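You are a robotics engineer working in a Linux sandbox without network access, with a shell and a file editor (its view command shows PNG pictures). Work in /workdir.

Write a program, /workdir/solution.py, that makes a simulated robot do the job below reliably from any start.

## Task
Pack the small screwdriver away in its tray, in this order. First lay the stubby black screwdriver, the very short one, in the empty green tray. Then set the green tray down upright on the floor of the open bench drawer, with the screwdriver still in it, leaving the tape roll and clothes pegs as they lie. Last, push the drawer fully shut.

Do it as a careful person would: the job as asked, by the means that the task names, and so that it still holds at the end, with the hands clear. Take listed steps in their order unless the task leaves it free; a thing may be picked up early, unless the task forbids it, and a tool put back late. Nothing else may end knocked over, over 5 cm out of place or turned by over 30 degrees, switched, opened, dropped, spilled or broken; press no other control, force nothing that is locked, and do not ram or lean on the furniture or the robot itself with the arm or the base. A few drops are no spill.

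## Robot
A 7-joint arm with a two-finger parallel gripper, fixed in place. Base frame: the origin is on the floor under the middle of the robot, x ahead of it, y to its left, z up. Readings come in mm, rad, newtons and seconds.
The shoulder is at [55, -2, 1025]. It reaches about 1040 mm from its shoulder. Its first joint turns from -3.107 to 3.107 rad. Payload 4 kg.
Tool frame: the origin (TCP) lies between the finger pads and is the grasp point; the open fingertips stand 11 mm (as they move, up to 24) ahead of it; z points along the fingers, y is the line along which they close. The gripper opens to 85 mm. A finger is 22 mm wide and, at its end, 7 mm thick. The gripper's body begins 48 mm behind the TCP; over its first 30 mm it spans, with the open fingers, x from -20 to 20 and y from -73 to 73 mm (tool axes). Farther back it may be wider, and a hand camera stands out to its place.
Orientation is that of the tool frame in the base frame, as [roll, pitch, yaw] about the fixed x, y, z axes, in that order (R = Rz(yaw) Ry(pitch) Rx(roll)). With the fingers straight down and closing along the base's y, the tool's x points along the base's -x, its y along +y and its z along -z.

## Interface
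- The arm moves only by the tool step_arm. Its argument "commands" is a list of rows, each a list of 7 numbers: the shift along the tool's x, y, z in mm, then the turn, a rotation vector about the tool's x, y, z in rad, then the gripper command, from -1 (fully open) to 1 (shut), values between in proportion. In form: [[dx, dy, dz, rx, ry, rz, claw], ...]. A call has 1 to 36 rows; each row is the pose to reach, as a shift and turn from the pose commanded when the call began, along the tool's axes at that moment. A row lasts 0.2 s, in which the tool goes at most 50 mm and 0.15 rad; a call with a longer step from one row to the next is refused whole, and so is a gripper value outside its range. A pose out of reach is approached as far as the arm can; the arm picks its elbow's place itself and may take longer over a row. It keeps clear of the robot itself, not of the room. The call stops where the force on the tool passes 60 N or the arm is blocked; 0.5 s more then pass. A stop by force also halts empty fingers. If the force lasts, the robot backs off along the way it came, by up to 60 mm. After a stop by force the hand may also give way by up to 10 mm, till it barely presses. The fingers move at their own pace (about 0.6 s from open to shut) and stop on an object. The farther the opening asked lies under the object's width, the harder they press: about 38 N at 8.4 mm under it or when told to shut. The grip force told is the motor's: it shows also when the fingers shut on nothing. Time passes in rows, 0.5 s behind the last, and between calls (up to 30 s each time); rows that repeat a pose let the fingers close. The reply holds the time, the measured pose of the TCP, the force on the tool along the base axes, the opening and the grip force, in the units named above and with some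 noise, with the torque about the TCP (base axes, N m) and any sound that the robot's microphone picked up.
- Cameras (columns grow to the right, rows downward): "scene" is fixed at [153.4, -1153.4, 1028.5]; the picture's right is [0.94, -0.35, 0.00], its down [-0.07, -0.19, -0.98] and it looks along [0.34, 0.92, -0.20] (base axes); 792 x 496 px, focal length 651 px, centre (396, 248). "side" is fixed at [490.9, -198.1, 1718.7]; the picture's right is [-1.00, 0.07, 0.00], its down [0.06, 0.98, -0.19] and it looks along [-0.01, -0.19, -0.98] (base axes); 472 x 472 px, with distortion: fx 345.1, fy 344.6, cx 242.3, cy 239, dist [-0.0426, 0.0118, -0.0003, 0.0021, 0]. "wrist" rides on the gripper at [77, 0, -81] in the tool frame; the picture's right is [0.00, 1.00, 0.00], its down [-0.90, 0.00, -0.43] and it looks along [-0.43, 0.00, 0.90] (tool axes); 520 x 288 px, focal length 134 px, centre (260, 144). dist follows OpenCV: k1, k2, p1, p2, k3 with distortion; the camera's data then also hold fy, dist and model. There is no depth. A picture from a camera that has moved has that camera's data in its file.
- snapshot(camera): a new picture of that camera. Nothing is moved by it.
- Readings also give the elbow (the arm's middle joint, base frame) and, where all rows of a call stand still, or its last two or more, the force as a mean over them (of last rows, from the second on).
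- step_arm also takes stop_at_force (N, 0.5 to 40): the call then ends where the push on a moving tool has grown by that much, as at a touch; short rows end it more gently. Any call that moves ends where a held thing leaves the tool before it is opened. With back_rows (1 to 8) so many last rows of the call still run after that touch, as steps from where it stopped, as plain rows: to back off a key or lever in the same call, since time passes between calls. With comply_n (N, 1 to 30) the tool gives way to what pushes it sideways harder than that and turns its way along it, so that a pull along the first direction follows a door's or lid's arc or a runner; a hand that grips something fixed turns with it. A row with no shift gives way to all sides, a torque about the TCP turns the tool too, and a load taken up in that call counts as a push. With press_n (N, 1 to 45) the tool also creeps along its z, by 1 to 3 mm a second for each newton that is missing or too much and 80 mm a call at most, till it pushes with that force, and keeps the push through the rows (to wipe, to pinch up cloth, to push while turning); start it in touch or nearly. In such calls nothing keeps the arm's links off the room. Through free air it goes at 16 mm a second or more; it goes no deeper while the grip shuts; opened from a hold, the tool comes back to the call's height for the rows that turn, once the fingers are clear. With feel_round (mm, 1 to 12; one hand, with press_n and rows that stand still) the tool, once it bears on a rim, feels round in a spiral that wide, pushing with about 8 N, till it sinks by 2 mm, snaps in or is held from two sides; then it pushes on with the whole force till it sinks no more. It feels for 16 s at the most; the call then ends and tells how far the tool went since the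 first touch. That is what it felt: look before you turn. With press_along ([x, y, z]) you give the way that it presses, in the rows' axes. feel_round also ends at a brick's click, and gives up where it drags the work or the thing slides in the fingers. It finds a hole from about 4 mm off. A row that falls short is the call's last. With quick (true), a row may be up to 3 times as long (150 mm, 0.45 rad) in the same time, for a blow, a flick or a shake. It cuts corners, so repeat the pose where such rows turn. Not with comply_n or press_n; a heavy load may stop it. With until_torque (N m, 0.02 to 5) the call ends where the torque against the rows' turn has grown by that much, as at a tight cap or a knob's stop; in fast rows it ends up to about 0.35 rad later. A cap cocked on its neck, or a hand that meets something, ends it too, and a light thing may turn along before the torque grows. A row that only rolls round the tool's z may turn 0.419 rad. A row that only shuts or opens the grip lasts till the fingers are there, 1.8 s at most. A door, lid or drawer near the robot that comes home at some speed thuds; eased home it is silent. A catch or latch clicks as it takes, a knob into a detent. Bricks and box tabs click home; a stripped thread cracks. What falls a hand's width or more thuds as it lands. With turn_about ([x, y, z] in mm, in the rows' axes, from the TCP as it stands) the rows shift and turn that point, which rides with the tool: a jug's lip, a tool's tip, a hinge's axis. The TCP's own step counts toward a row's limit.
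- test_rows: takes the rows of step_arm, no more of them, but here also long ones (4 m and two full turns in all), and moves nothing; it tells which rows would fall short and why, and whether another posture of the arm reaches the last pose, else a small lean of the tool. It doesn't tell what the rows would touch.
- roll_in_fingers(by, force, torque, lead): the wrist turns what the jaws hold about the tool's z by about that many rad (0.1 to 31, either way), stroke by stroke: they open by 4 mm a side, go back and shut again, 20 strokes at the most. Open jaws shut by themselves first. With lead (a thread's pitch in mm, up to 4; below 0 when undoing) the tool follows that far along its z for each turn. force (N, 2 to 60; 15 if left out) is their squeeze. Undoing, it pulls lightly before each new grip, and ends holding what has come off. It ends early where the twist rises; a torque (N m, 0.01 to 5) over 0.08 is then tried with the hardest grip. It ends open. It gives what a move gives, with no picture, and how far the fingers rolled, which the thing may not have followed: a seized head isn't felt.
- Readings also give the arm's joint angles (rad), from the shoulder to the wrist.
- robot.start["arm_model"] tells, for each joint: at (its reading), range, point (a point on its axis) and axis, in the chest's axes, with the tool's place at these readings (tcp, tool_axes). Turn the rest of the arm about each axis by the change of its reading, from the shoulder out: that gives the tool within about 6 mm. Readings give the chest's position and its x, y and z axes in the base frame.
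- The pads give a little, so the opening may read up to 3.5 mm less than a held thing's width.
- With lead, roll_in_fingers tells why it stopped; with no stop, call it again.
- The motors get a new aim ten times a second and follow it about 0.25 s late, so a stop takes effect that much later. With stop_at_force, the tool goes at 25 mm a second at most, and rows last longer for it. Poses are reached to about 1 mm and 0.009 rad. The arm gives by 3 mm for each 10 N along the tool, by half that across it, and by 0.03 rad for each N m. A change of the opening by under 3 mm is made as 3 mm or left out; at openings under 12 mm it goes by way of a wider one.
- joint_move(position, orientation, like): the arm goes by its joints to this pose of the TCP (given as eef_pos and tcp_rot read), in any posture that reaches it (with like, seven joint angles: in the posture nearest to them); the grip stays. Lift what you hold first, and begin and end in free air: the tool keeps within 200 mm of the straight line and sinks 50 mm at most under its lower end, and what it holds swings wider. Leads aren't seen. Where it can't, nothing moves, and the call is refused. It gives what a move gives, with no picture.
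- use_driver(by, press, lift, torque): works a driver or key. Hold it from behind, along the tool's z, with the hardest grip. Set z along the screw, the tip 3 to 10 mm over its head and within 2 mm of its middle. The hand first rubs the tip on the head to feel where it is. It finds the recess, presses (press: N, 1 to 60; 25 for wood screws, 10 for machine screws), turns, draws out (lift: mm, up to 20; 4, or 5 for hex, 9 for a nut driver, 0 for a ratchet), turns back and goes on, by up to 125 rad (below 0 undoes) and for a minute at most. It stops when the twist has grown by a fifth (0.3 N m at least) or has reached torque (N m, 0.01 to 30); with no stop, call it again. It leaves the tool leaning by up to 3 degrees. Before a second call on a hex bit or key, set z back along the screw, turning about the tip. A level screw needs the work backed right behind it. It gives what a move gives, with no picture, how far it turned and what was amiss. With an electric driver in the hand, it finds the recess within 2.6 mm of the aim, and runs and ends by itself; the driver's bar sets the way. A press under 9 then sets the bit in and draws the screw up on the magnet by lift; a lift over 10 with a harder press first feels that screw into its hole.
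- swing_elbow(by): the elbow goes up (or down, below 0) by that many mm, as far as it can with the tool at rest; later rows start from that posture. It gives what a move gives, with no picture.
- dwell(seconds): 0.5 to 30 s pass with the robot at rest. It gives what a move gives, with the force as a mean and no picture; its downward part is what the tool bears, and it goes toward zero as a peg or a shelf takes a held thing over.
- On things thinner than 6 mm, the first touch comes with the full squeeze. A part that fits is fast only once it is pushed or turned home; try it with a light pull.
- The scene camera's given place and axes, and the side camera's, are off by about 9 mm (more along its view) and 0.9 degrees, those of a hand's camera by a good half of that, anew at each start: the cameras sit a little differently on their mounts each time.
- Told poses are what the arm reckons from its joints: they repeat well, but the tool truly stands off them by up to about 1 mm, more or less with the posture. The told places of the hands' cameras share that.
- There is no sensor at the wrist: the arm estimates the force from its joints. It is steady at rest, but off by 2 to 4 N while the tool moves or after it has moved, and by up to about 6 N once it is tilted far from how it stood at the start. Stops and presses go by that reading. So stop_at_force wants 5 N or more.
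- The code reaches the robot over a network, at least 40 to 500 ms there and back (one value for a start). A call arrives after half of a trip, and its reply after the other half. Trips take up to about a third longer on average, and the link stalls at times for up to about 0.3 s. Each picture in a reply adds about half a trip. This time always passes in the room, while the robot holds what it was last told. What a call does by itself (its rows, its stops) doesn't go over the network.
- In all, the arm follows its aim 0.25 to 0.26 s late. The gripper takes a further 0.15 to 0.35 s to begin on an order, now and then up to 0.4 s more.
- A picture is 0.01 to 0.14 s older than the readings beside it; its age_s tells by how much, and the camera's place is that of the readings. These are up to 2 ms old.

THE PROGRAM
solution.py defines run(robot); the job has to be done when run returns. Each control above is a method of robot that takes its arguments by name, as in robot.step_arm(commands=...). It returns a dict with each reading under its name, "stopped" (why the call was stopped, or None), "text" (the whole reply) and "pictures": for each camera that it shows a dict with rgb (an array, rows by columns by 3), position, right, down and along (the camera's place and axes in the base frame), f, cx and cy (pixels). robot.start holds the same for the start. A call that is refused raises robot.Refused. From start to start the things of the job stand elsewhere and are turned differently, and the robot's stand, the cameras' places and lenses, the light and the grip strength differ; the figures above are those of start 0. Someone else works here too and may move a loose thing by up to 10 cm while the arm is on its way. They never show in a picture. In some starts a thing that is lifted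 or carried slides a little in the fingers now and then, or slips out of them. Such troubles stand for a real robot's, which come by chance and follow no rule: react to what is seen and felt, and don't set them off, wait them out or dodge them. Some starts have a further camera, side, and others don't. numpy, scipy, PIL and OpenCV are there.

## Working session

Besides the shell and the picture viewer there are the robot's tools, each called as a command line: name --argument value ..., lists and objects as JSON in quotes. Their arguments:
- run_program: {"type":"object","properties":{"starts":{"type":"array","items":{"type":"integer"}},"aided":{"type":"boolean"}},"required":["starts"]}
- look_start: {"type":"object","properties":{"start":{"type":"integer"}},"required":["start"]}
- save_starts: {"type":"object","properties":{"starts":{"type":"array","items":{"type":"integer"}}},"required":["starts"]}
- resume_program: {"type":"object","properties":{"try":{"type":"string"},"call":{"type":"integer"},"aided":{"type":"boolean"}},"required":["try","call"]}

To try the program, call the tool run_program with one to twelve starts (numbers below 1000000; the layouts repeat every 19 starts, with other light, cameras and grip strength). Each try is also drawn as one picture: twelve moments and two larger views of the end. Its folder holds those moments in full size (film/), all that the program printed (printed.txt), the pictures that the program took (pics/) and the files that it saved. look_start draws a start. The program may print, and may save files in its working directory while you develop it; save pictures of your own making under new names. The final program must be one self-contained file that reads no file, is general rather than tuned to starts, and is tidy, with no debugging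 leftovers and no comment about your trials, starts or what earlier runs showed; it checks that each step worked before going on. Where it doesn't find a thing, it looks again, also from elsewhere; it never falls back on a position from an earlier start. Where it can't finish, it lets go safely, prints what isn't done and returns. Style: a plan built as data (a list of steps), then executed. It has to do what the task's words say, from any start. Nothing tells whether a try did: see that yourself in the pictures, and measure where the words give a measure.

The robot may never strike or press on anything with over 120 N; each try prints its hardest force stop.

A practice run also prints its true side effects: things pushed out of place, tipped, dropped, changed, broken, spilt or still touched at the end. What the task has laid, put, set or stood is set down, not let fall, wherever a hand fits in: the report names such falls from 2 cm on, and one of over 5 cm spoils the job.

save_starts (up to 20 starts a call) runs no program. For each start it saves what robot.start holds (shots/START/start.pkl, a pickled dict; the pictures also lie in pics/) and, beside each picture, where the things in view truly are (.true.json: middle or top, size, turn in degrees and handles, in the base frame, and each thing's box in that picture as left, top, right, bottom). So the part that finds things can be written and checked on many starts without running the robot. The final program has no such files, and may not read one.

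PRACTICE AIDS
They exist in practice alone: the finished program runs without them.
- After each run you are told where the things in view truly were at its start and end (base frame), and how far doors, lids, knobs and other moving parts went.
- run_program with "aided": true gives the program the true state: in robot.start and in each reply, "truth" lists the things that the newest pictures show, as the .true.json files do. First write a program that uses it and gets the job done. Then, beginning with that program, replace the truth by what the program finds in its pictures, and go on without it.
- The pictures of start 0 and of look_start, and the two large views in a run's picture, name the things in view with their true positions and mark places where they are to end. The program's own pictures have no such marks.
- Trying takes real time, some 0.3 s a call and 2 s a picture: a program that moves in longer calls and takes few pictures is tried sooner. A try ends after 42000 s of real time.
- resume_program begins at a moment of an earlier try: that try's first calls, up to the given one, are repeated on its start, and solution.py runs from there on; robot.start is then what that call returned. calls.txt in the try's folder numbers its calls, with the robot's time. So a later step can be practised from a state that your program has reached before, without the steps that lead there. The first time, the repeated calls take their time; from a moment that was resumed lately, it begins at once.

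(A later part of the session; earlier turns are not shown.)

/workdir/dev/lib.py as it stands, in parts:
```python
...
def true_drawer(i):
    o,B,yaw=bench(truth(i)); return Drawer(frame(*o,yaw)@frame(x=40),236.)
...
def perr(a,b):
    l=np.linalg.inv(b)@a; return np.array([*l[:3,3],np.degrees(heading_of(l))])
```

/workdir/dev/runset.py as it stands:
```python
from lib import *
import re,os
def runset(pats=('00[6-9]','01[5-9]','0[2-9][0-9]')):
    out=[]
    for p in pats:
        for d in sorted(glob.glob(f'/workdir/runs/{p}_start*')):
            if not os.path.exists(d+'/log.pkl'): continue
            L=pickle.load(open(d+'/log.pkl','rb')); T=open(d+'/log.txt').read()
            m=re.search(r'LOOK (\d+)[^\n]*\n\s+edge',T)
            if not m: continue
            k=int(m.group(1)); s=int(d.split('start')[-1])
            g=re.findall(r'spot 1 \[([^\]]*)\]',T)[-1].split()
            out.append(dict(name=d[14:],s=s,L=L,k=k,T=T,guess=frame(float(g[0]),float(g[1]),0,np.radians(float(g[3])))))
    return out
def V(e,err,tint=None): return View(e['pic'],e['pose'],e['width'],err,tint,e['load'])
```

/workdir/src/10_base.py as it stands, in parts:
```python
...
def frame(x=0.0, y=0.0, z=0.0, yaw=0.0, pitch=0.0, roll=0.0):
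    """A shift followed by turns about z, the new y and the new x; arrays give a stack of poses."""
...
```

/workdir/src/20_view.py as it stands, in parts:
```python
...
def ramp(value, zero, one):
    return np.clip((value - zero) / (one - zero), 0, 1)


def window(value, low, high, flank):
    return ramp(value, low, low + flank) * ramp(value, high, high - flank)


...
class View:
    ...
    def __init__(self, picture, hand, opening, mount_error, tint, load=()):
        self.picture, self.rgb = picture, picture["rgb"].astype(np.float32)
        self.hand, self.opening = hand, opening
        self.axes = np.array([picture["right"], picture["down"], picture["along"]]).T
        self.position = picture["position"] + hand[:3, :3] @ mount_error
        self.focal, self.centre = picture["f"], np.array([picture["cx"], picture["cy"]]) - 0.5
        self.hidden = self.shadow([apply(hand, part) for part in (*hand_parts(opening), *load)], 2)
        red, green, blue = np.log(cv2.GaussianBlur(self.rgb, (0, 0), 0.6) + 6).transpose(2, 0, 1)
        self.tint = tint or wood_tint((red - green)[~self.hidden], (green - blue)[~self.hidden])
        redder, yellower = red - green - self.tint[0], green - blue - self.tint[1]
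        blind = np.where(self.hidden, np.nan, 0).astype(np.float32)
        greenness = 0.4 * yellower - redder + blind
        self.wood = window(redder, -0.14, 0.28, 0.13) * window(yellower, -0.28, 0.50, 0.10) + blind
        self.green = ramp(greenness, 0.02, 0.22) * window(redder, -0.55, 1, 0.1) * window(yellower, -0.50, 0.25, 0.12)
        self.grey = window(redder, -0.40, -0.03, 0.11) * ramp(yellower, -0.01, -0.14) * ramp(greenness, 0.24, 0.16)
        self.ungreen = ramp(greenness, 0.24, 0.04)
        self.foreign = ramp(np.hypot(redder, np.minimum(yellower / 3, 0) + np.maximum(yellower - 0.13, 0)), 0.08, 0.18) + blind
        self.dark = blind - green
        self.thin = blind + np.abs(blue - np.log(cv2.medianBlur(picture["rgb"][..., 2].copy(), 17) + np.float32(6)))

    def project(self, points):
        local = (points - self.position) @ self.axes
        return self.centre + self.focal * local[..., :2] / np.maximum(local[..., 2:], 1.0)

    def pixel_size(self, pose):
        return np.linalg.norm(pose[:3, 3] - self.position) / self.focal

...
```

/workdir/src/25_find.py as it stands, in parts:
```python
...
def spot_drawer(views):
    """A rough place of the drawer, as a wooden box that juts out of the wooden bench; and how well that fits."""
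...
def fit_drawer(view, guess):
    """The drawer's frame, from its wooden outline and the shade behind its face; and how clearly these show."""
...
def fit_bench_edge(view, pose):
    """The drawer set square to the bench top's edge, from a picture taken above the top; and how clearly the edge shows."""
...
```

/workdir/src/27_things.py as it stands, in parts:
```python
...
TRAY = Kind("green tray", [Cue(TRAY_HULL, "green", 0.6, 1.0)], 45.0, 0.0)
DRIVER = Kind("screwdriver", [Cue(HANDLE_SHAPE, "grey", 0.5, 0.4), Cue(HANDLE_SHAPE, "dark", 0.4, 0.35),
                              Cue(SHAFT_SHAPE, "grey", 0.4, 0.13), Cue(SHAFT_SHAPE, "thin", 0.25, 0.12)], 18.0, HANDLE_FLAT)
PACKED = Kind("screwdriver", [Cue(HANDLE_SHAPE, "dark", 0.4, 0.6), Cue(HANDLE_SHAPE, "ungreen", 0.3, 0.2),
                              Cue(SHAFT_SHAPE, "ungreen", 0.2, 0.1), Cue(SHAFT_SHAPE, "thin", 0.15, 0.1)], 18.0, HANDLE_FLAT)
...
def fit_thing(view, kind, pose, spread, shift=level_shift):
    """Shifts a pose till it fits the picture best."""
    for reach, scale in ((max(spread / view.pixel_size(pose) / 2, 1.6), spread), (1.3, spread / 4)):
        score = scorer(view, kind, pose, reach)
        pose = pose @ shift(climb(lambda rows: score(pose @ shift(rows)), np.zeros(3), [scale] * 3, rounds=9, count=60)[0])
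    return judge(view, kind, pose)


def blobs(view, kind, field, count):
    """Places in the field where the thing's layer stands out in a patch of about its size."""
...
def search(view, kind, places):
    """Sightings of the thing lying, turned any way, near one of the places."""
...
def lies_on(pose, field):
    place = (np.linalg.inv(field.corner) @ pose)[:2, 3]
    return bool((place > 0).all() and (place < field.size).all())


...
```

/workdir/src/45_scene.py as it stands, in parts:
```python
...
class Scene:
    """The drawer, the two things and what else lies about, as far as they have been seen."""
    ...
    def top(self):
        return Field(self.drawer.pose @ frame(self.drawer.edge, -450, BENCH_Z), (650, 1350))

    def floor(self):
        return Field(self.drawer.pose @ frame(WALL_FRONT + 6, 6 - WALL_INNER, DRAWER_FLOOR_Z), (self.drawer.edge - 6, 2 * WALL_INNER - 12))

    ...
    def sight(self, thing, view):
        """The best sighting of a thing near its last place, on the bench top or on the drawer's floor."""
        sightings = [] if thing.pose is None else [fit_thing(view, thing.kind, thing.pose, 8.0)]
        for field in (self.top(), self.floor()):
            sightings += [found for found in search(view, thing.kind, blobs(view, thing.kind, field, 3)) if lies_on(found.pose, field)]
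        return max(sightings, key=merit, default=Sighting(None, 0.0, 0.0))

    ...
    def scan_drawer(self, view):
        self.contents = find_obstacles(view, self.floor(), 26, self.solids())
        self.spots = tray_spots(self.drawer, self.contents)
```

View /workdir/dev/a.png

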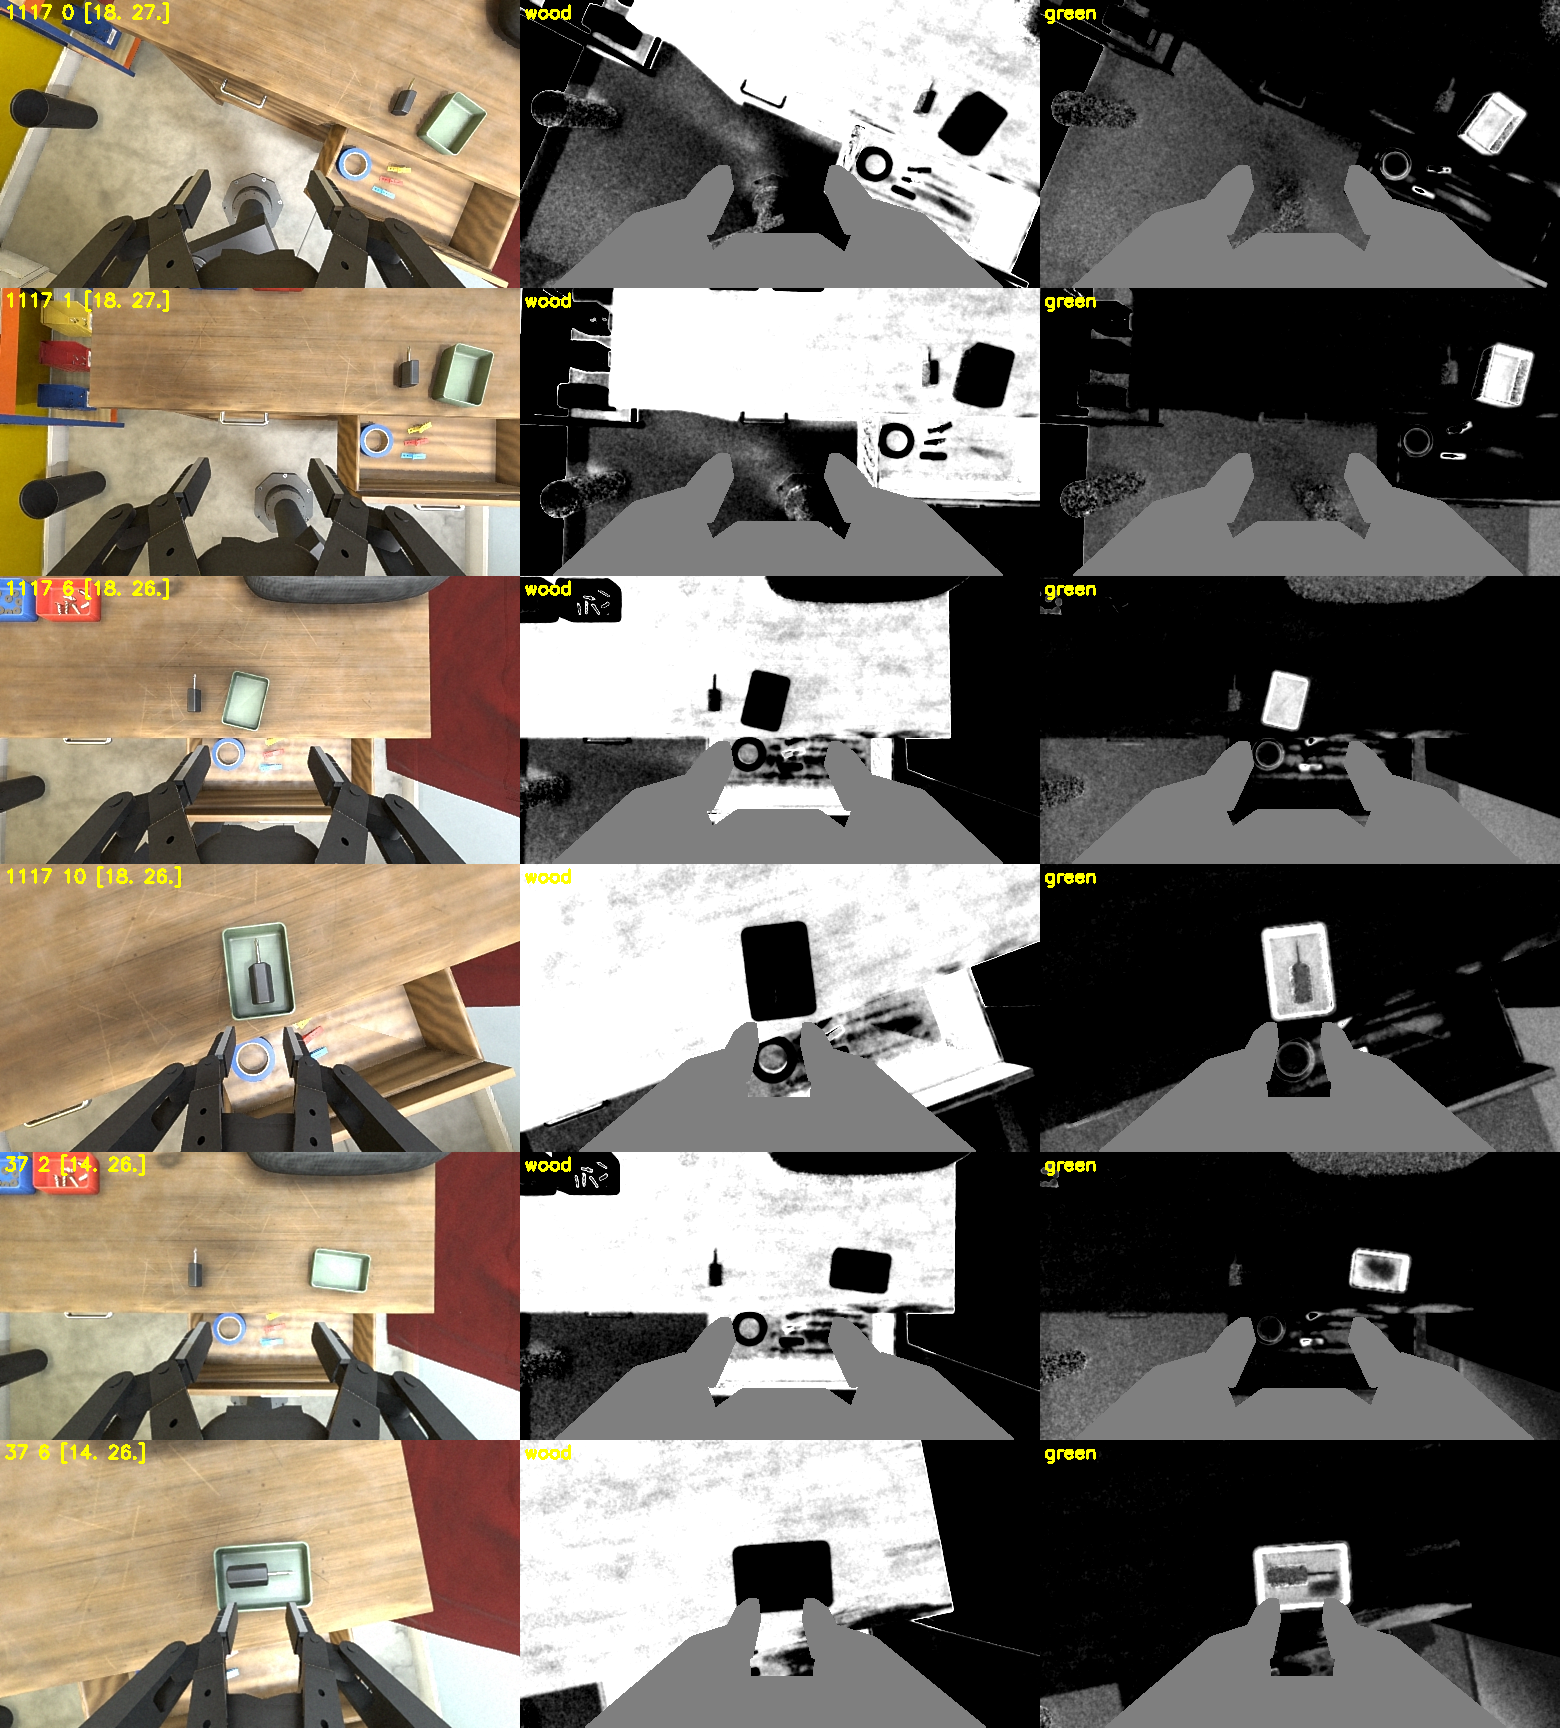

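```bash
cd /workdir && python3 - <<'E'
p='src/20_view.py'; s=open(p).read()
old=s[s.index("        blind = np.where(self.hidden"):s.index("        self.dark = blind - green")]
new='''        blind = np.where(self.hidden, np.nan, 0).astype(np.float32)
        # Where red has run into the top of its range, wood looks less red than it is.
        lost = np.maximum(-redder, 0) * ramp(self.rgb[..., 0], 240, 250)
        self.foreign = ramp(np.hypot(redder + lost, np.minimum(yellower / 3, 0) + np.maximum(yellower - 0.13, 0)), 0.08, 0.18) + blind
        redder += lost * ramp(yellower, -0.22, -0.14)
        greenness = 0.4 * yellower - redder + blind
        self.wood = window(redder, -0.14, 0.28, 0.13) * window(yellower, -0.28, 0.50, 0.10) + blind
        self.green = ramp(greenness, 0.02, 0.22) * window(redder, -0.55, 1, 0.1) * window(yellower, -0.50, 0.25, 0.12)
        self.grey = window(redder, -0.40, -0.03, 0.11) * ramp(yellower, -0.01, -0.14) * ramp(greenness, 0.24, 0.16)
        self.ungreen = ramp(greenness, 0.24, 0.04)
'''
s=s.replace(old,new); open(p,'w').write(s)
E
cd dev; nproc; cat > t_gain.py <<'E'
from runset import *
from multiprocessing import Pool
RS=runset()
def G(e,g):
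    p=dict(e['pic']); p['rgb']=np.clip(np.round(p['rgb']*g),0,255).astype(np.uint8); return {**e,'pic':p}
def lum(r):
    v=V(r['L'][r['k']],r['L'][r['k']]['err']); return np.median(v.rgb[...,1][np.nan_to_num(v.wood)>0.7])
def one(a):
    r,target=RS[a[0]],a[1]; g=target/lum(r) if target else 1.
    L,k=[G(e,g) for e in r['L']],r['k']; err=L[k]['err']; tr=true_drawer(r['s']%19)
    out=[r['name'],f'g{g:.2f}']
    vd0=V(L[k-1],np.zeros(3)); guess,sc=spot_drawer([vd0]); vd=V(L[k-1],err); vb=V(L[k],err)
    pose,c=fit_drawer(vd,guess); d,c2=fit_bench_edge(vb,pose); e=perr(d.pose,tr.pose)
    S=Scene(); S.drawer=d
    t=S.sight(S.tray,vb); S.tray.pose=t.pose; dv=S.sight(S.driver,vb); S.driver.pose=dv.pose
    S.scan_drawer(V(L[k-1],err,vb.tint))
    # the later sightings, as logged
    m={}
    for blk in re.split(r'LOOK ',r['T'])[1:]:
        j=int(blk.split()[0])
        if j<=k: continue
        v=None; tray=None
        for name,pp,a,b in re.findall(r'(sight green tray|sight screwdriver|in tray) \[([^\]]*)\] ([\d.]+) ([\d.]+)',blk):
            pp=[float(x) for x in pp.split()]; P=frame(*pp[:3],np.radians(pp[3])); v=v or V(L[j],err,vb.tint)
            kind={'sight green tray':TRAY,'sight screwdriver':DRIVER,'in tray':PACKED}[name]
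            if float(a)>0.55: m.setdefault(name,[]).append(fit_thing(v,kind,P,4.).match)
    return (r['name'],g,sc,c,c2,np.abs(e[:2]).max(),abs(e[3]),d.edge,t.match,dv.match,len(S.spots[0]),S.spots[1].min(initial=9),*[min(m.get(n,[1])) for n in ('sight green tray','sight screwdriver','in tray')])
if __name__=='__main__':
    ls=np.array([lum(r) for r in RS]); print(np.sort(ls))
    for target in map(float,sys.argv[1:]):
        with Pool(4) as P: R=P.map(one,[(i,target) for i in range(len(RS))])
        A=np.array([r[1:] for r in R]); print('target',target)
        for j,n in enumerate('gain spot fit edgec poserr yawerr edge tray drv nspots spotcost trayL drvL packedL'.split()):
            print(f'  {n:9s} min {A[:,j].min():.2f} ({R[A[:,j].argmin()][0]}) med {np.median(A[:,j]):.2f} max {A[:,j].max():.2f} ({R[A[:,j].argmax()][0]})')
E
OMP_NUM_THREADS=1 python3 t_gain.py 0 185 60
```

```text
2
[ 92.  92.  93.  94.  99. 100. 102. 102. 102. 103. 103. 105. 106. 107. 108. 110. 110. 110. 114. 114. 114. 115. 116. 116. 117. 117. 117. 118. 118. 121. 123. 127. 127.
 129. 130. 137. 144. 154. 156. 157. 168.]
target 0.0
  gain      min 1.00 (006_start0) med 1.00 max 1.00 (006_start0)
  spot      min 0.71 (009_start56) med 0.82 max 0.91 (007_start44)
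  fit       min 0.54 (008_start20) med 0.71 max 0.94 (008_start32)
  edgec     min 0.53 (009_start56) med 0.67 max 0.79 (020_start1024)
  poserr    min 0.41 (016_start22) med 2.71 max 5.67 (007_start42)
  yawerr    min 0.01 (016_start1020) med 0.38 max 0.87 (020_start1013)
  edge      min 233.00 (007_start39) med 234.00 max 237.00 (020_start1013)
  tray      min 0.85 (020_start37) med 0.99 max 0.99 (007_start39)
  drv       min 0.86 (009_start50) med 0.90 max 0.92 (016_start22)
  nspots    min 744.00 (008_start33) med 788.00 max 940.00 (020_start1117)
  spotcost  min 0.00 (006_start0) med 0.00 max 0.00 (006_start0)
  trayL     min 0.81 (020_start1117) med 0.99 max 0.99 (009_start53)
  drvL      min 0.58 (008_start20) med 0.72 max 0.82 (007_start44)
  packedL   min 0.59 (020_start1104) med 0.73 max 0.89 (015_start25)
target 185.0
  gain      min 1.10 (020_start37) med 1.62 max 2.01 (007_start46)
  spot      min 0.66 (007_start46) med 0.82 max 0.90 (007_start47)
  fit       min 0.33 (016_start1055) med 0.60 max 0.84 (020_start1013)
  edgec     min 0.58 (009_start56) med 0.67 max 0.79 (006_start2)
  poserr    min 0.27 (009_start54) med 3.41 max 11.09 (008_start33)
  yawerr    min 0.00 (015_start1025) med 0.35 max 1.16 (020_start1013)
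  edge      min 225.00 (007_start46) med 234.00 max 237.00 (016_start1047)
  tray      min 0.40 (009_start56) med 0.94 max 0.99 (016_start1020)
  drv       min 0.85 (020_start1104) med 0.90 max 0.92 (020_start1013)
  nspots    min 782.00 (020_start1013) med 870.00 max 1426.00 (020_start1117)
  spotcost  min 0.00 (006_start0) med 0.00 max 0.01 (015_start14)
  trayL     min 0.66 (008_start32) med 0.81 max 0.90 (009_start50)
  drvL      min 0.59 (008_start20) med 0.73 max 0.83 (015_start25)
  packedL   min 0.35 (015_start55) med 0.56 max 0.82 (015_start25)
target 60.0
  gain      min 0.36 (020_start37) med 0.53 max 0.65 (007_start46)
  spot      min 0.70 (009_start56) med 0.81 max 0.89 (007_start44)
  fit       min 0.48 (008_start20) med 0.70 max 0.89 (008_start32)
  edgec     min 0.53 (009_start56) med 0.66 max 0.79 (020_start1013)
  poserr    min 0.33 (008_start29) med 2.83 max 5.83 (015_start14)
  yawerr    min 0.01 (016_start1020) med 0.39 max 0.87 (020_start1013)
  edge      min 233.00 (007_start39) med 234.00 max 237.00 (016_start1047)
  tray      min 0.85 (020_start37) med 0.99 max 0.99 (007_start39)
  drv       min 0.85 (009_start50) med 0.89 max 0.91 (015_start1012)
  nspots    min 0.00 (020_start1117) med 786.00 max 816.00 (007_start42)
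  spotcost  min 0.00 (006_start0) med 0.00 max 9.00 (020_start1117)
  trayL     min 0.76 (008_start31) med 0.99 max 0.99 (009_start53)
  drvL      min 0.59 (008_start20) med 0.73 max 0.83 (007_start44)
  packedL   min 0.59 (008_start31) med 0.75 max 0.89 (015_start25)
```

```bash
cd /workdir && grep -h 'in tray' runs/0{06,07,08,09,15,16,20}_*/log.txt | awk '{print $(NF-2),$(NF-1),$NF}' | sort | awk '$1>0.27 && $1<0.63' | tr '\n' ';'; echo; grep -B3 -E 'in tray.* 0\.(3[3-9]|4.) ' runs/0{09,15,16,20}_*/log.txt | cut -c1-170 | grep -E 'LOOK|in tray'
cd dev; cat > t_false.py <<'E'
from runset import *
from multiprocessing import Pool
RS=runset(('009','015','016','020'))
def one(i):
    r=RS[i]; L,k=r['L'],r['k']; err=L[k]['err']; vb=V(L[k],err); out=[]
    S=Scene(); S.drawer=true_drawer(r['s']%19); tray=None; drv=None
    for blk in re.split(r'LOOK ',r['T'])[1:]:
        j=int(blk.split()[0])
        if j<k: continue
        for name,pp,a,b in re.findall(r'(sight green tray|sight screwdriver|in tray) \[([^\]]*)\] ([\d.]+) ([\d.]+)',blk):
            pp=[float(x) for x in pp.split()]; P=frame(*pp[:3],np.radians(pp[3]))
            if name=='sight green tray' and float(a)>0.75: tray=P
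            elif float(a)>0.55: drv=P
        if 'sight green' not in blk and 'in tray' not in blk: continue
        v=V(L[j],err,vb.tint)
        for kind,true in ((TRAY,tray),(DRIVER,drv)):
            for field in (S.top(),S.floor()):
                for f in search(v,kind,blobs(v,kind,field,3)):
                    if lies_on(f.pose,field) and f.seen>(0.35 if kind is TRAY else 0.6):
                        d=np.linalg.norm(v.project(f.pose[None,:3,3])-v.project(true[None,:3,3]))*v.pixel_size(true)
                        out.append((kind.name,r['name'],j,f.match,f.seen,d,f.pose[:3,3].round().tolist()))
    return out
if __name__=='__main__':
    with Pool(2) as P: R=sum(P.map(one,range(len(RS))),[])
    pickle.dump(R,open('false.pkl','wb'))
    for n,dm in (('green tray',15),('screwdriver',25)):
        F=sorted([x for x in R if x[0]==n and x[5]>dm],key=lambda x:-x[3])
        for x in F[:8]: print(x[:3],np.round(x[3:6],2).tolist(),x[6])
        print('far:')
        for x in [x for x in F if x[5]>90][:6]: print(x[:3],np.round(x[3:6],2).tolist(),x[6])
E
time OMP_NUM_THREADS=1 python3 t_false.py
```

```text
0.28 0.58 False;0.28 1.00 True;0.29 0.65 False;0.29 1.00 False;0.29 1.00 True;0.31 0.16 True;0.31 1.00 True;0.32 1.00 True;0.33 1.00 True;0.33 1.00 True;0.34 0.41 False;0.38 0.38 False;0.40 0.30 False;0.48 1.00 True;0.53 0.26 False;0.60 1.00 True;0.60 1.00 True;0.61 0.90 True;0.61 1.00 True;0.62 1.00 True;
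runs/009_start56/log.txt-   LOOK 3 []
runs/009_start56/log.txt:   in tray [636.4 446.  767.5 103. ] 0.40 0.30 False
runs/015_start1025/log.txt-   LOOK 3 []
runs/015_start1025/log.txt:   in tray [640.1 439.8 767.5 109.4] 0.38 0.38 False
runs/020_start1055/log.txt-   LOOK 3 []
runs/020_start1055/log.txt:   in tray [ 739.4  239.4  767.5 -119.6] 0.33 1.00 True
runs/020_start1102/log.txt-   LOOK 3 []
runs/020_start1102/log.txt:   in tray [ 639.8 -483.   767.5   97.8] 0.34 0.41 False
('green tray', '020_start1013', 7) [0.97, 0.35, 17.09] [834.0, 121.0, 750.0]
('green tray', '020_start1013', 7) [0.97, 0.35, 16.95] [834.0, 122.0, 750.0]
('green tray', '009_start48', 8) [0.9, 0.41, 54.04] [625.0, 78.0, 600.0]
('green tray', '009_start48', 8) [0.9, 0.41, 54.15] [625.0, 78.0, 600.0]
('green tray', '009_start48', 8) [0.9, 0.41, 54.08] [625.0, 78.0, 600.0]
('green tray', '009_start48', 8) [0.87, 0.43, 54.21] [625.0, 78.0, 600.0]
('green tray', '009_start53', 8) [0.83, 0.41, 54.89] [529.0, 200.0, 600.0]
('green tray', '009_start53', 8) [0.83, 0.4, 54.92] [529.0, 199.0, 600.0]
far:
('green tray', '020_start1024', 16) [0.53, 0.37, 182.21] [542.0, 79.0, 600.0]
('green tray', '020_start1024', 16) [0.52, 0.37, 182.25] [542.0, 79.0, 600.0]
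('green tray', '009_start53', 11) [0.5, 0.37, 207.82] [537.0, 49.0, 600.0]
('green tray', '009_start53', 11) [0.5, 0.37, 207.94] [537.0, 49.0, 600.0]
('green tray', '020_start1104', 2) [0.47, 0.44, 457.01] [1205.0, 276.0, 750.0]
('green tray', '020_start1104', 2) [0.47, 0.44, 456.92] [1205.0, 276.0, 750.0]
('screwdriver', '020_start1013', 6) [0.52, 0.6, 745.48] [953.0, 410.0, 764.0]
('screwdriver', '020_start1013', 12) [0.51, 0.6, 295.48] [952.0, 405.0, 764.0]
('screwdriver', '020_start1013', 12) [0.51, 0.65, 286.62] [950.0, 396.0, 764.0]
('screwdriver', '015_start25', 2) [0.51, 0.66, 367.22] [969.0, 394.0, 764.0]
('screwdriver', '020_start1013', 6) [0.51, 0.65, 755.67] [950.0, 395.0, 764.0]
('screwdriver', '009_start54', 2) [0.51, 0.71, 681.1] [960.0, -637.0, 764.0]
('screwdriver', '009_start54', 2) [0.5, 0.71, 681.28] [960.0, -637.0, 764.0]
('screwdriver', '015_start1012', 2) [0.5, 0.73, 367.36] [906.0, 450.0, 764.0]
far:
('screwdriver', '020_start1013', 6) [0.52, 0.6, 745.48] [953.0, 410.0, 764.0]
('screwdriver', '020_start1013', 12) [0.51, 0.6, 295.48] [952.0, 405.0, 764.0]
('screwdriver', '020_start1013', 12) [0.51, 0.65, 286.62] [950.0, 396.0, 764.0]
('screwdriver', '015_start25', 2) [0.51, 0.66, 367.22] [969.0, 394.0, 764.0]
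('screwdriver', '020_start1013', 6) [0.51, 0.65, 755.67] [950.0, 395.0, 764.0]
('screwdriver', '009_start54', 2) [0.51, 0.71, 681.1] [960.0, -637.0, 764.0]
real	2m4.348s
user	3m55.915s
sys	0m0.634s
```

```bash
cd /workdir && ls && cat build.sh && wc -l src/* && cat src/10_base.py src/20_view.py
```

```text
build.sh
dev
pics
runs
shots
solution.py
src
start0
#!/bin/sh
cd /workdir
cat src/[1-5]*.py > solution.py
[ "$1" = dev ] && cat dev/hook.py >> solution.py
python3 -c "import solution" && wc -l solution.py
  183 src/10_base.py
  157 src/20_view.py
   68 src/25_find.py
  129 src/27_things.py
  119 src/30_arm.py
  170 src/40_plan.py
  109 src/45_scene.py
  321 src/50_job.py
 1256 total
"""Lays the stubby screwdriver in the green tray, sets the tray in the drawer, shuts the drawer.

Lengths are in mm and angles in rad; a pose is a 4 x 4 matrix in the base frame.
"""
from collections import Counter, namedtuple
from contextlib import suppress
from itertools import product

import cv2
import numpy as np
from scipy.spatial.transform import Rotation

# The bench and its drawer. Drawer frame: origin on the ground under the middle of the
# drawer's face, x into the bench, y to the left.
BENCH_Z = 750.0
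BENCH_OVERHANG = 14.0
DRAWER_FLOOR_Z = 600.0
FACE_HALF, FACE_THICK, FACE_TOP_Z = 285.0, 18.0, 715.0
WALL_INNER, WALL_OUTER, WALL_FRONT, WALL_TOP_Z = 268.0, 282.0, 30.0, 686.0
PULL_OUT, PULL_HALF, PULL_Z = 40.0, 66.0, 655.0

# Tray frame: origin in the middle of its underside, x along its length.
TRAY_HALF = np.array([65.0, 45.0])
TRAY_HEIGHT, TRAY_WALL, TRAY_CORNER = 25.0, 3.0, 9.0

# Screwdriver frame: origin in the middle of its six-sided handle, x towards the tip.
HANDLE_HALF, HANDLE_RADIUS, HANDLE_FLAT = 27.5, 17.0, 14.5
TIP_X = 67.5

# The hand.
FULL_OPENING = 85.0
FINGER_HALF, FINGER_THICK = 11.0, 7.0


class Setback(Exception):
    """An attempt did not work out; the step may be tried anew."""


# ---------------------------------------------------------------- geometry

def frame(x=0.0, y=0.0, z=0.0, yaw=0.0, pitch=0.0, roll=0.0):
    """A shift followed by turns about z, the new y and the new x; arrays give a stack of poses."""
    x, y, z, yaw, pitch, roll = np.broadcast_arrays(x, y, z, yaw, pitch, roll)
    angles = np.stack([yaw, pitch, roll], -1).reshape(-1, 3)
    pose = np.zeros(x.shape + (4, 4))
    pose[..., :3, :3] = Rotation.from_euler("ZYX", angles).as_matrix().reshape(x.shape + (3, 3))
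    pose[..., :, 3] = np.stack([x, y, z, np.ones(x.shape)], -1)
    return pose


def hand_frame(x=0.0, y=0.0, z=0.0, heading=0.0, pitch=0.0, roll=0.0):
    """Fingers down with the camera towards heading; pitch swings the fingertips that way."""
    return frame(x, y, z, heading, -np.asarray(pitch), np.pi + np.asarray(roll))


def apply(pose, points):
    """The points (n x 3) carried by a pose or by each of a stack of poses."""
    return np.asarray(points, float) @ np.swapaxes(pose[..., :3, :3], -1, -2) + pose[..., None, :3, 3]


def raised(pose, height):
    return frame(z=height) @ pose


def heading_of(pose):
    return np.arctan2(pose[..., 1, 0], pose[..., 0, 0])


def wrap(angle):
    return (angle + np.pi) % (2 * np.pi) - np.pi


def grid(*axes):
    """Every combination of the axes' values, as one array per axis."""
    return [axis.ravel() for axis in np.meshgrid(*axes, indexing="ij")]


def mismatch(first, second, points):
    """How far the points lie apart, at most, under two poses."""
    return np.linalg.norm(apply(first, points) - apply(second, points), axis=-1).max()


Block = namedtuple("Block", "pose half top")
Block.__doc__ = "An upright obstacle: its pose, its half sizes in plan and the height of its top."


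def clearance(poses, balls, blocks):
    """For each pose, the least gap between the balls (x, y, z, radius) it carries and the blocks."""
    centres = apply(poses, balls[:, :3])
    gap = np.full(centres.shape[:-2], 1000.0)
    for block in blocks:
        local = (centres - block.pose[:3, 3]) @ block.pose[:3, :3]
        excess = np.concatenate([np.abs(local[..., :2]) - block.half, centres[..., 2:] - block.top], -1)
        distance = np.linalg.norm(np.maximum(excess, 0), axis=-1) + np.minimum(excess.max(-1), 0)
        gap = np.minimum(gap, (distance - balls[:, 3]).min(-1))
    return gap


def shortfall(gap, wanted):
    """A cost that is 0 for a gap as wide as wanted and 1 for no gap at all."""
    return (np.maximum(wanted - gap, 0) / wanted) ** 2


# ---------------------------------------------------------------- shapes

def tip_reach(opening):
    """How far the fingertips stand ahead of the TCP: they swing on links as the jaws move."""
    return np.sqrt(57.15 ** 2 - (opening / 2 - 5) ** 2) - 32.9


def fingertip_corners(opening):
    return np.array([(x, side * (opening / 2 + out), tip_reach(opening))
                     for x, side, out in product((-FINGER_HALF, FINGER_HALF), (-1, 1), (0, FINGER_THICK))])


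def finger_balls(opening):
    tip, pad = tip_reach(opening), opening / 2
    return np.array([(x, side * (pad + radius), tip - back, radius)
                     for x, side, (back, radius) in product((-7.5, 0, 7.5), (-1, 1), ((3.5, 3.5), (12, 4.5), (21, 5), (30, 6)))])


def body_balls(opening):
    """The hand behind its fingers: linkage, housing, wrist, camera and brackets."""
    tip, pad = tip_reach(opening), opening / 2
    balls = [(0, 0, -z, 42 + z / 50) for z in range(110, 320, 40)]
    balls += [(87, 0, -97, 22), (55, 0, -115, 14), (-46, 0, -90, 17), (-46, 0, -110, 17)]
    for side in (-1, 1):
        balls += [(x, side * (pad + 17), tip - 48, 13) for x in (-7, 7)]
        balls += [(0, side * (pad / 2 + 32), tip - 66, 17), (0, side * (48 + pad / 6), -64, 18),
                  (0, side * 22, -72, 24), (66, side * 28, -148, 27)]
    return np.array(balls, float)


def hand_balls(opening):
    return np.vstack([finger_balls(opening), body_balls(opening)])


def tray_rim(height, inset=0.0):
    """The tray's outline at a height, corners rounded."""
    arc = np.linspace(0, np.pi / 2, 4)
    points = []
    for quarter, signs in enumerate(((1, 1), (-1, 1), (-1, -1), (1, -1))):
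        turn = arc + quarter * np.pi / 2
        points.append((TRAY_HALF - TRAY_CORNER) * signs + (TRAY_CORNER - inset) * np.c_[np.cos(turn), np.sin(turn)])
    return np.c_[np.vstack(points), np.full(16, height)]


TRAY_HULL = np.vstack([tray_rim(0), tray_rim(TRAY_HEIGHT)])
TRAY_BALLS = np.array([(x, y, 0, 0) for x, y in product(np.linspace(-65, 65, 7), np.linspace(-45, 45, 5))
                       if abs(x) == 65 or abs(y) == 45])
HANDLE_HULL = np.array([(x, HANDLE_RADIUS * np.cos(turn), HANDLE_RADIUS * np.sin(turn))
                        for x, turn in product((-HANDLE_HALF, HANDLE_HALF), np.arange(6) * np.pi / 3)])
DRIVER_BALLS = np.array([(x, y, -3, 6) for x, y in product((-22, 0, 22), (-11, 11))] + [(45, 0, 0, 3), (TIP_X - 3, 0, 0, 3)])


def tray_walls(tray):
    top = tray[2, 3] + TRAY_HEIGHT
    x, y = TRAY_HALF - TRAY_WALL / 2
    return ([Block(tray @ frame(y=side * y), (TRAY_HALF[0], TRAY_WALL / 2), top) for side in (-1, 1)]
            + [Block(tray @ frame(x=side * x), (TRAY_WALL / 2, TRAY_HALF[1]), top) for side in (-1, 1)])


def driver_blocks(driver):
    level = frame(*driver[:3, 3], yaw=heading_of(driver))
    return [Block(level, (HANDLE_HALF, HANDLE_RADIUS), driver[2, 3] + HANDLE_FLAT),
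            Block(level @ frame(x=(HANDLE_HALF + TIP_X) / 2), ((TIP_X - HANDLE_HALF) / 2, 3), driver[2, 3] + 3)]


class Drawer(namedtuple("Drawer", "pose edge")):
    """The drawer's frame, and the x at which the bench top begins in it."""

    def vantage(self):
        """A place for the camera from which it sees the open drawer's edges and floor."""
        return self.pose @ frame(60, 0, BENCH_Z + 330)

    def bench(self):
        return Block(self.pose @ frame(x=self.edge + 400), (400, 1000), BENCH_Z)

    def walls(self):
        middle = (WALL_INNER + WALL_OUTER) / 2
        return [Block(self.pose @ frame(x=FACE_THICK / 2), (FACE_THICK / 2, FACE_HALF), FACE_TOP_Z),
                Block(self.pose @ frame(x=WALL_FRONT / 2), (WALL_FRONT / 2, WALL_OUTER), WALL_TOP_Z),
                *[Block(self.pose @ frame(200, side * middle), (200, WALL_OUTER - middle), WALL_TOP_Z) for side in (-1, 1)]]


# ---------------------------------------------------------------- pictures

def climb(score, start, spread, rounds=14, count=100):
    """Maximises a score of rows of numbers by sampling ever closer round the best row so far."""
    random = np.random.default_rng(0)
    best, spread = np.array(start, float), np.array(spread, float)
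    for _ in range(rounds):
        rows = np.vstack([best, best + random.normal(size=(count, len(best))) * spread])
        values = score(rows)
        best, spread = rows[values.argmax()], spread * 0.72
    return best, values.max()


def ramp(value, zero, one):
    return np.clip((value - zero) / (one - zero), 0, 1)


def window(value, low, high, flank):
    return ramp(value, low, low + flank) * ramp(value, high, high - flank)


def wood_tint(redness, yellowness):
    """The colour of the wood in this light: the reddest of the common brownish colours."""
    brownish = (yellowness > 0.1) & (yellowness < 0.5)
    levels = np.arange(0.0, 0.36, 0.01)
    shares = np.array([np.mean(brownish & (np.abs(redness - level) < 0.02)) for level in levels])
    peaks = (shares > 0.03) & (shares >= cv2.dilate(shares, np.ones(7))[:, 0])
    wood = brownish & (np.abs(redness - levels[peaks].max(initial=0.0)) < 0.04)
    return (np.median(redness[wood]), np.median(yellowness[wood])) if wood.any() else (0.15, 0.28)


def strokes(corners, step):
    """A line through the corners, cut into short strokes (n x 2 x 3)."""
    pieces = []
    for first, last in zip(corners[:-1], corners[1:]):
        points = np.linspace(first, last, int(np.linalg.norm(np.subtract(last, first)) / step) + 2)
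        pieces.append(np.stack([points[:-1], points[1:]], 1))
    return np.vstack(pieces)


def hand_parts(opening):
    """Convex pieces of the hand that its own camera sees."""
    tip, pad = tip_reach(opening), opening / 2
    finger = [(11, pad, tip), (11, pad + 7, tip), (8, pad + 14, tip - 8), (8, pad + 15, tip - 38), (11, pad, tip - 38)]
    links = [(19, pad + 1, tip - 43), (15, pad + 11, tip - 37), (14, pad + 30, tip - 45), (20, 7, -80), (14, 74, -90)]
    palm = [(20, 16, -48), (20, -16, -48), (30, 42, -78), (30, -42, -78)]
    return [np.array([(front * x, side * y, z) for x, y, z in part for front in (-1, 1)], float)
            for part in (finger, links, palm) for side in (-1, 1)]


def pad_outline(opening):
    """The edges with which the two finger pads stand out in the hand's camera."""
    tip, pad = tip_reach(opening), opening / 2
    corners = np.array([(11, pad + 7, tip - 8), (11, pad + 7, tip), (11, pad, tip), (-11, pad, tip), (-11, pad, tip - 30)])
    return np.vstack([strokes(corners[::-1], 1.5), strokes(corners * (1, -1, 1), 1.5)])


class View:
    """A picture of the hand's camera. Outlines run clockwise in it; what the hand hides is NaN."""

    def __init__(self, picture, hand, opening, mount_error, tint, load=()):
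        self.picture, self.rgb = picture, picture["rgb"].astype(np.float32)
        self.hand, self.opening = hand, opening
        self.axes = np.array([picture["right"], picture["down"], picture["along"]]).T
        self.position = picture["position"] + hand[:3, :3] @ mount_error
        self.focal, self.centre = picture["f"], np.array([picture["cx"], picture["cy"]]) - 0.5
        self.hidden = self.shadow([apply(hand, part) for part in (*hand_parts(opening), *load)], 2)
        red, green, blue = np.log(cv2.GaussianBlur(self.rgb, (0, 0), 0.6) + 6).transpose(2, 0, 1)
        self.tint = tint or wood_tint((red - green)[~self.hidden], (green - blue)[~self.hidden])
        redder, yellower = red - green - self.tint[0], green - blue - self.tint[1]
        blind = np.where(self.hidden, np.nan, 0).astype(np.float32)
        # Where red has run into the top of its range, wood looks less red than it is.
        lost = np.maximum(-redder, 0) * ramp(self.rgb[..., 0], 240, 250)
        self.foreign = ramp(np.hypot(redder + lost, np.minimum(yellower / 3, 0) + np.maximum(yellower - 0.13, 0)), 0.08, 0.18) + blind
        redder += lost * ramp(yellower, -0.22, -0.14)
        greenness = 0.4 * yellower - redder + blind
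        self.wood = window(redder, -0.14, 0.28, 0.13) * window(yellower, -0.28, 0.50, 0.10) + blind
        self.green = ramp(greenness, 0.02, 0.22) * window(redder, -0.55, 1, 0.1) * window(yellower, -0.50, 0.25, 0.12)
        self.grey = window(redder, -0.40, -0.03, 0.11) * ramp(yellower, -0.01, -0.14) * ramp(greenness, 0.24, 0.16)
        self.ungreen = ramp(greenness, 0.24, 0.04)
        self.dark = blind - green
        self.thin = blind + np.abs(blue - np.log(cv2.medianBlur(picture["rgb"][..., 2].copy(), 17) + np.float32(6)))

    def project(self, points):
        local = (points - self.position) @ self.axes
        return self.centre + self.focal * local[..., :2] / np.maximum(local[..., 2:], 1.0)

    def pixel_size(self, pose):
        return np.linalg.norm(pose[:3, 3] - self.position) / self.focal

    def shadow(self, solids, margin):
        """The pixels behind these convex solids."""
        mask = np.zeros(self.rgb.shape[:2], np.uint8)
        for corners in solids:
            cv2.fillConvexPoly(mask, cv2.convexHull(np.round(self.project(corners)).astype(np.int32)), 1)
        return cv2.dilate(mask, cv2.getStructuringElement(cv2.MORPH_ELLIPSE, (2 * margin + 1,) * 2)) > 0

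    @staticmethod
    def sample(layer, pixels):
        where = pixels.reshape(-1, pixels.shape[-2], 2).astype(np.float32)
        return cv2.remap(layer, where, None, cv2.INTER_LINEAR, borderValue=np.nan).reshape(pixels.shape[:-1])

    def plan(self, layer, origin, size, cell):
        """The layer as seen from straight above, on a level field that has its corner at origin; rows run along x."""
        x, y = np.meshgrid(*(np.arange(0, length, cell) for length in size), indexing="ij")
        return self.sample(layer, self.project(apply(origin, np.stack([x, y, 0 * x], -1))))

    def silhouette(self, pose, corners):
        """The outline of a convex solid at this pose, as strokes in its own frame."""
        ring = cv2.convexHull(self.project(apply(pose, corners)).astype(np.float32), returnPoints=False)[:, 0]
        return strokes(corners[[*ring, ring[0]]], 3 * self.pixel_size(pose))

    def steps(self, layer, poses, outline, reach):
        """For each pose, how far the layer drops across each stroke from within to without; and its length."""
        first, last = (self.project(apply(poses, outline[:, end])) for end in (0, 1))
        along = last - first
        length = np.linalg.norm(along, axis=-1) + 1e-6
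        inward = reach * along[..., ::-1] * (-1, 1) / length[..., None]
        middle = (first + last) / 2
        return self.sample(layer, middle + inward) - self.sample(layer, middle - inward), length

    def contrast(self, layer, poses, outline, reach):
        """The mean drop along an outline; hidden strokes count as none."""
        drop, length = self.steps(layer, poses, outline, reach)
        return np.nansum(drop * length, -1) / length.sum(-1)


def find_mount_error(views):
    """By how much the hand's camera sits off its told place, from where the open fingers show."""
    light = np.sqrt(np.max([view.rgb.max(-1) for view in views], axis=0))
    dark = cv2.GaussianBlur(-np.minimum(light, np.percentile(light, 50)), (0, 0), 0.6)
    view, outline = views[0], pad_outline(views[0].opening)
    error = np.zeros(3)
    for reach, spread in ((3.0, 5.0), (1.2, 1.5)):
        error, _ = climb(lambda rows: view.contrast(dark, view.hand @ frame(*-rows.T), outline, reach), error, [spread] * 3, count=300)
    return error


class Eye:
    """The hand's camera, with what has been learnt about its mount and the light."""

    def __init__(self, robot, arm):
        self.robot, self.arm = robot, arm
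        self.mount_error, self.tint = np.zeros(3), None
        self.mount = np.linalg.inv(self.told_pose(robot.start["pictures"]["wrist"])) @ arm.pose

    @staticmethod
    def told_pose(picture):
        return np.vstack([np.column_stack([picture[key] for key in ("right", "down", "along", "position")]), (0, 0, 0, 1)])

    def view(self, picture, load=()):
        return View(picture, self.told_pose(picture) @ self.mount, self.arm.width, self.mount_error, self.tint, load)

    def look(self, load=()):
        return self.view(self.robot.snapshot(camera="wrist")["pictures"]["wrist"], load)
```

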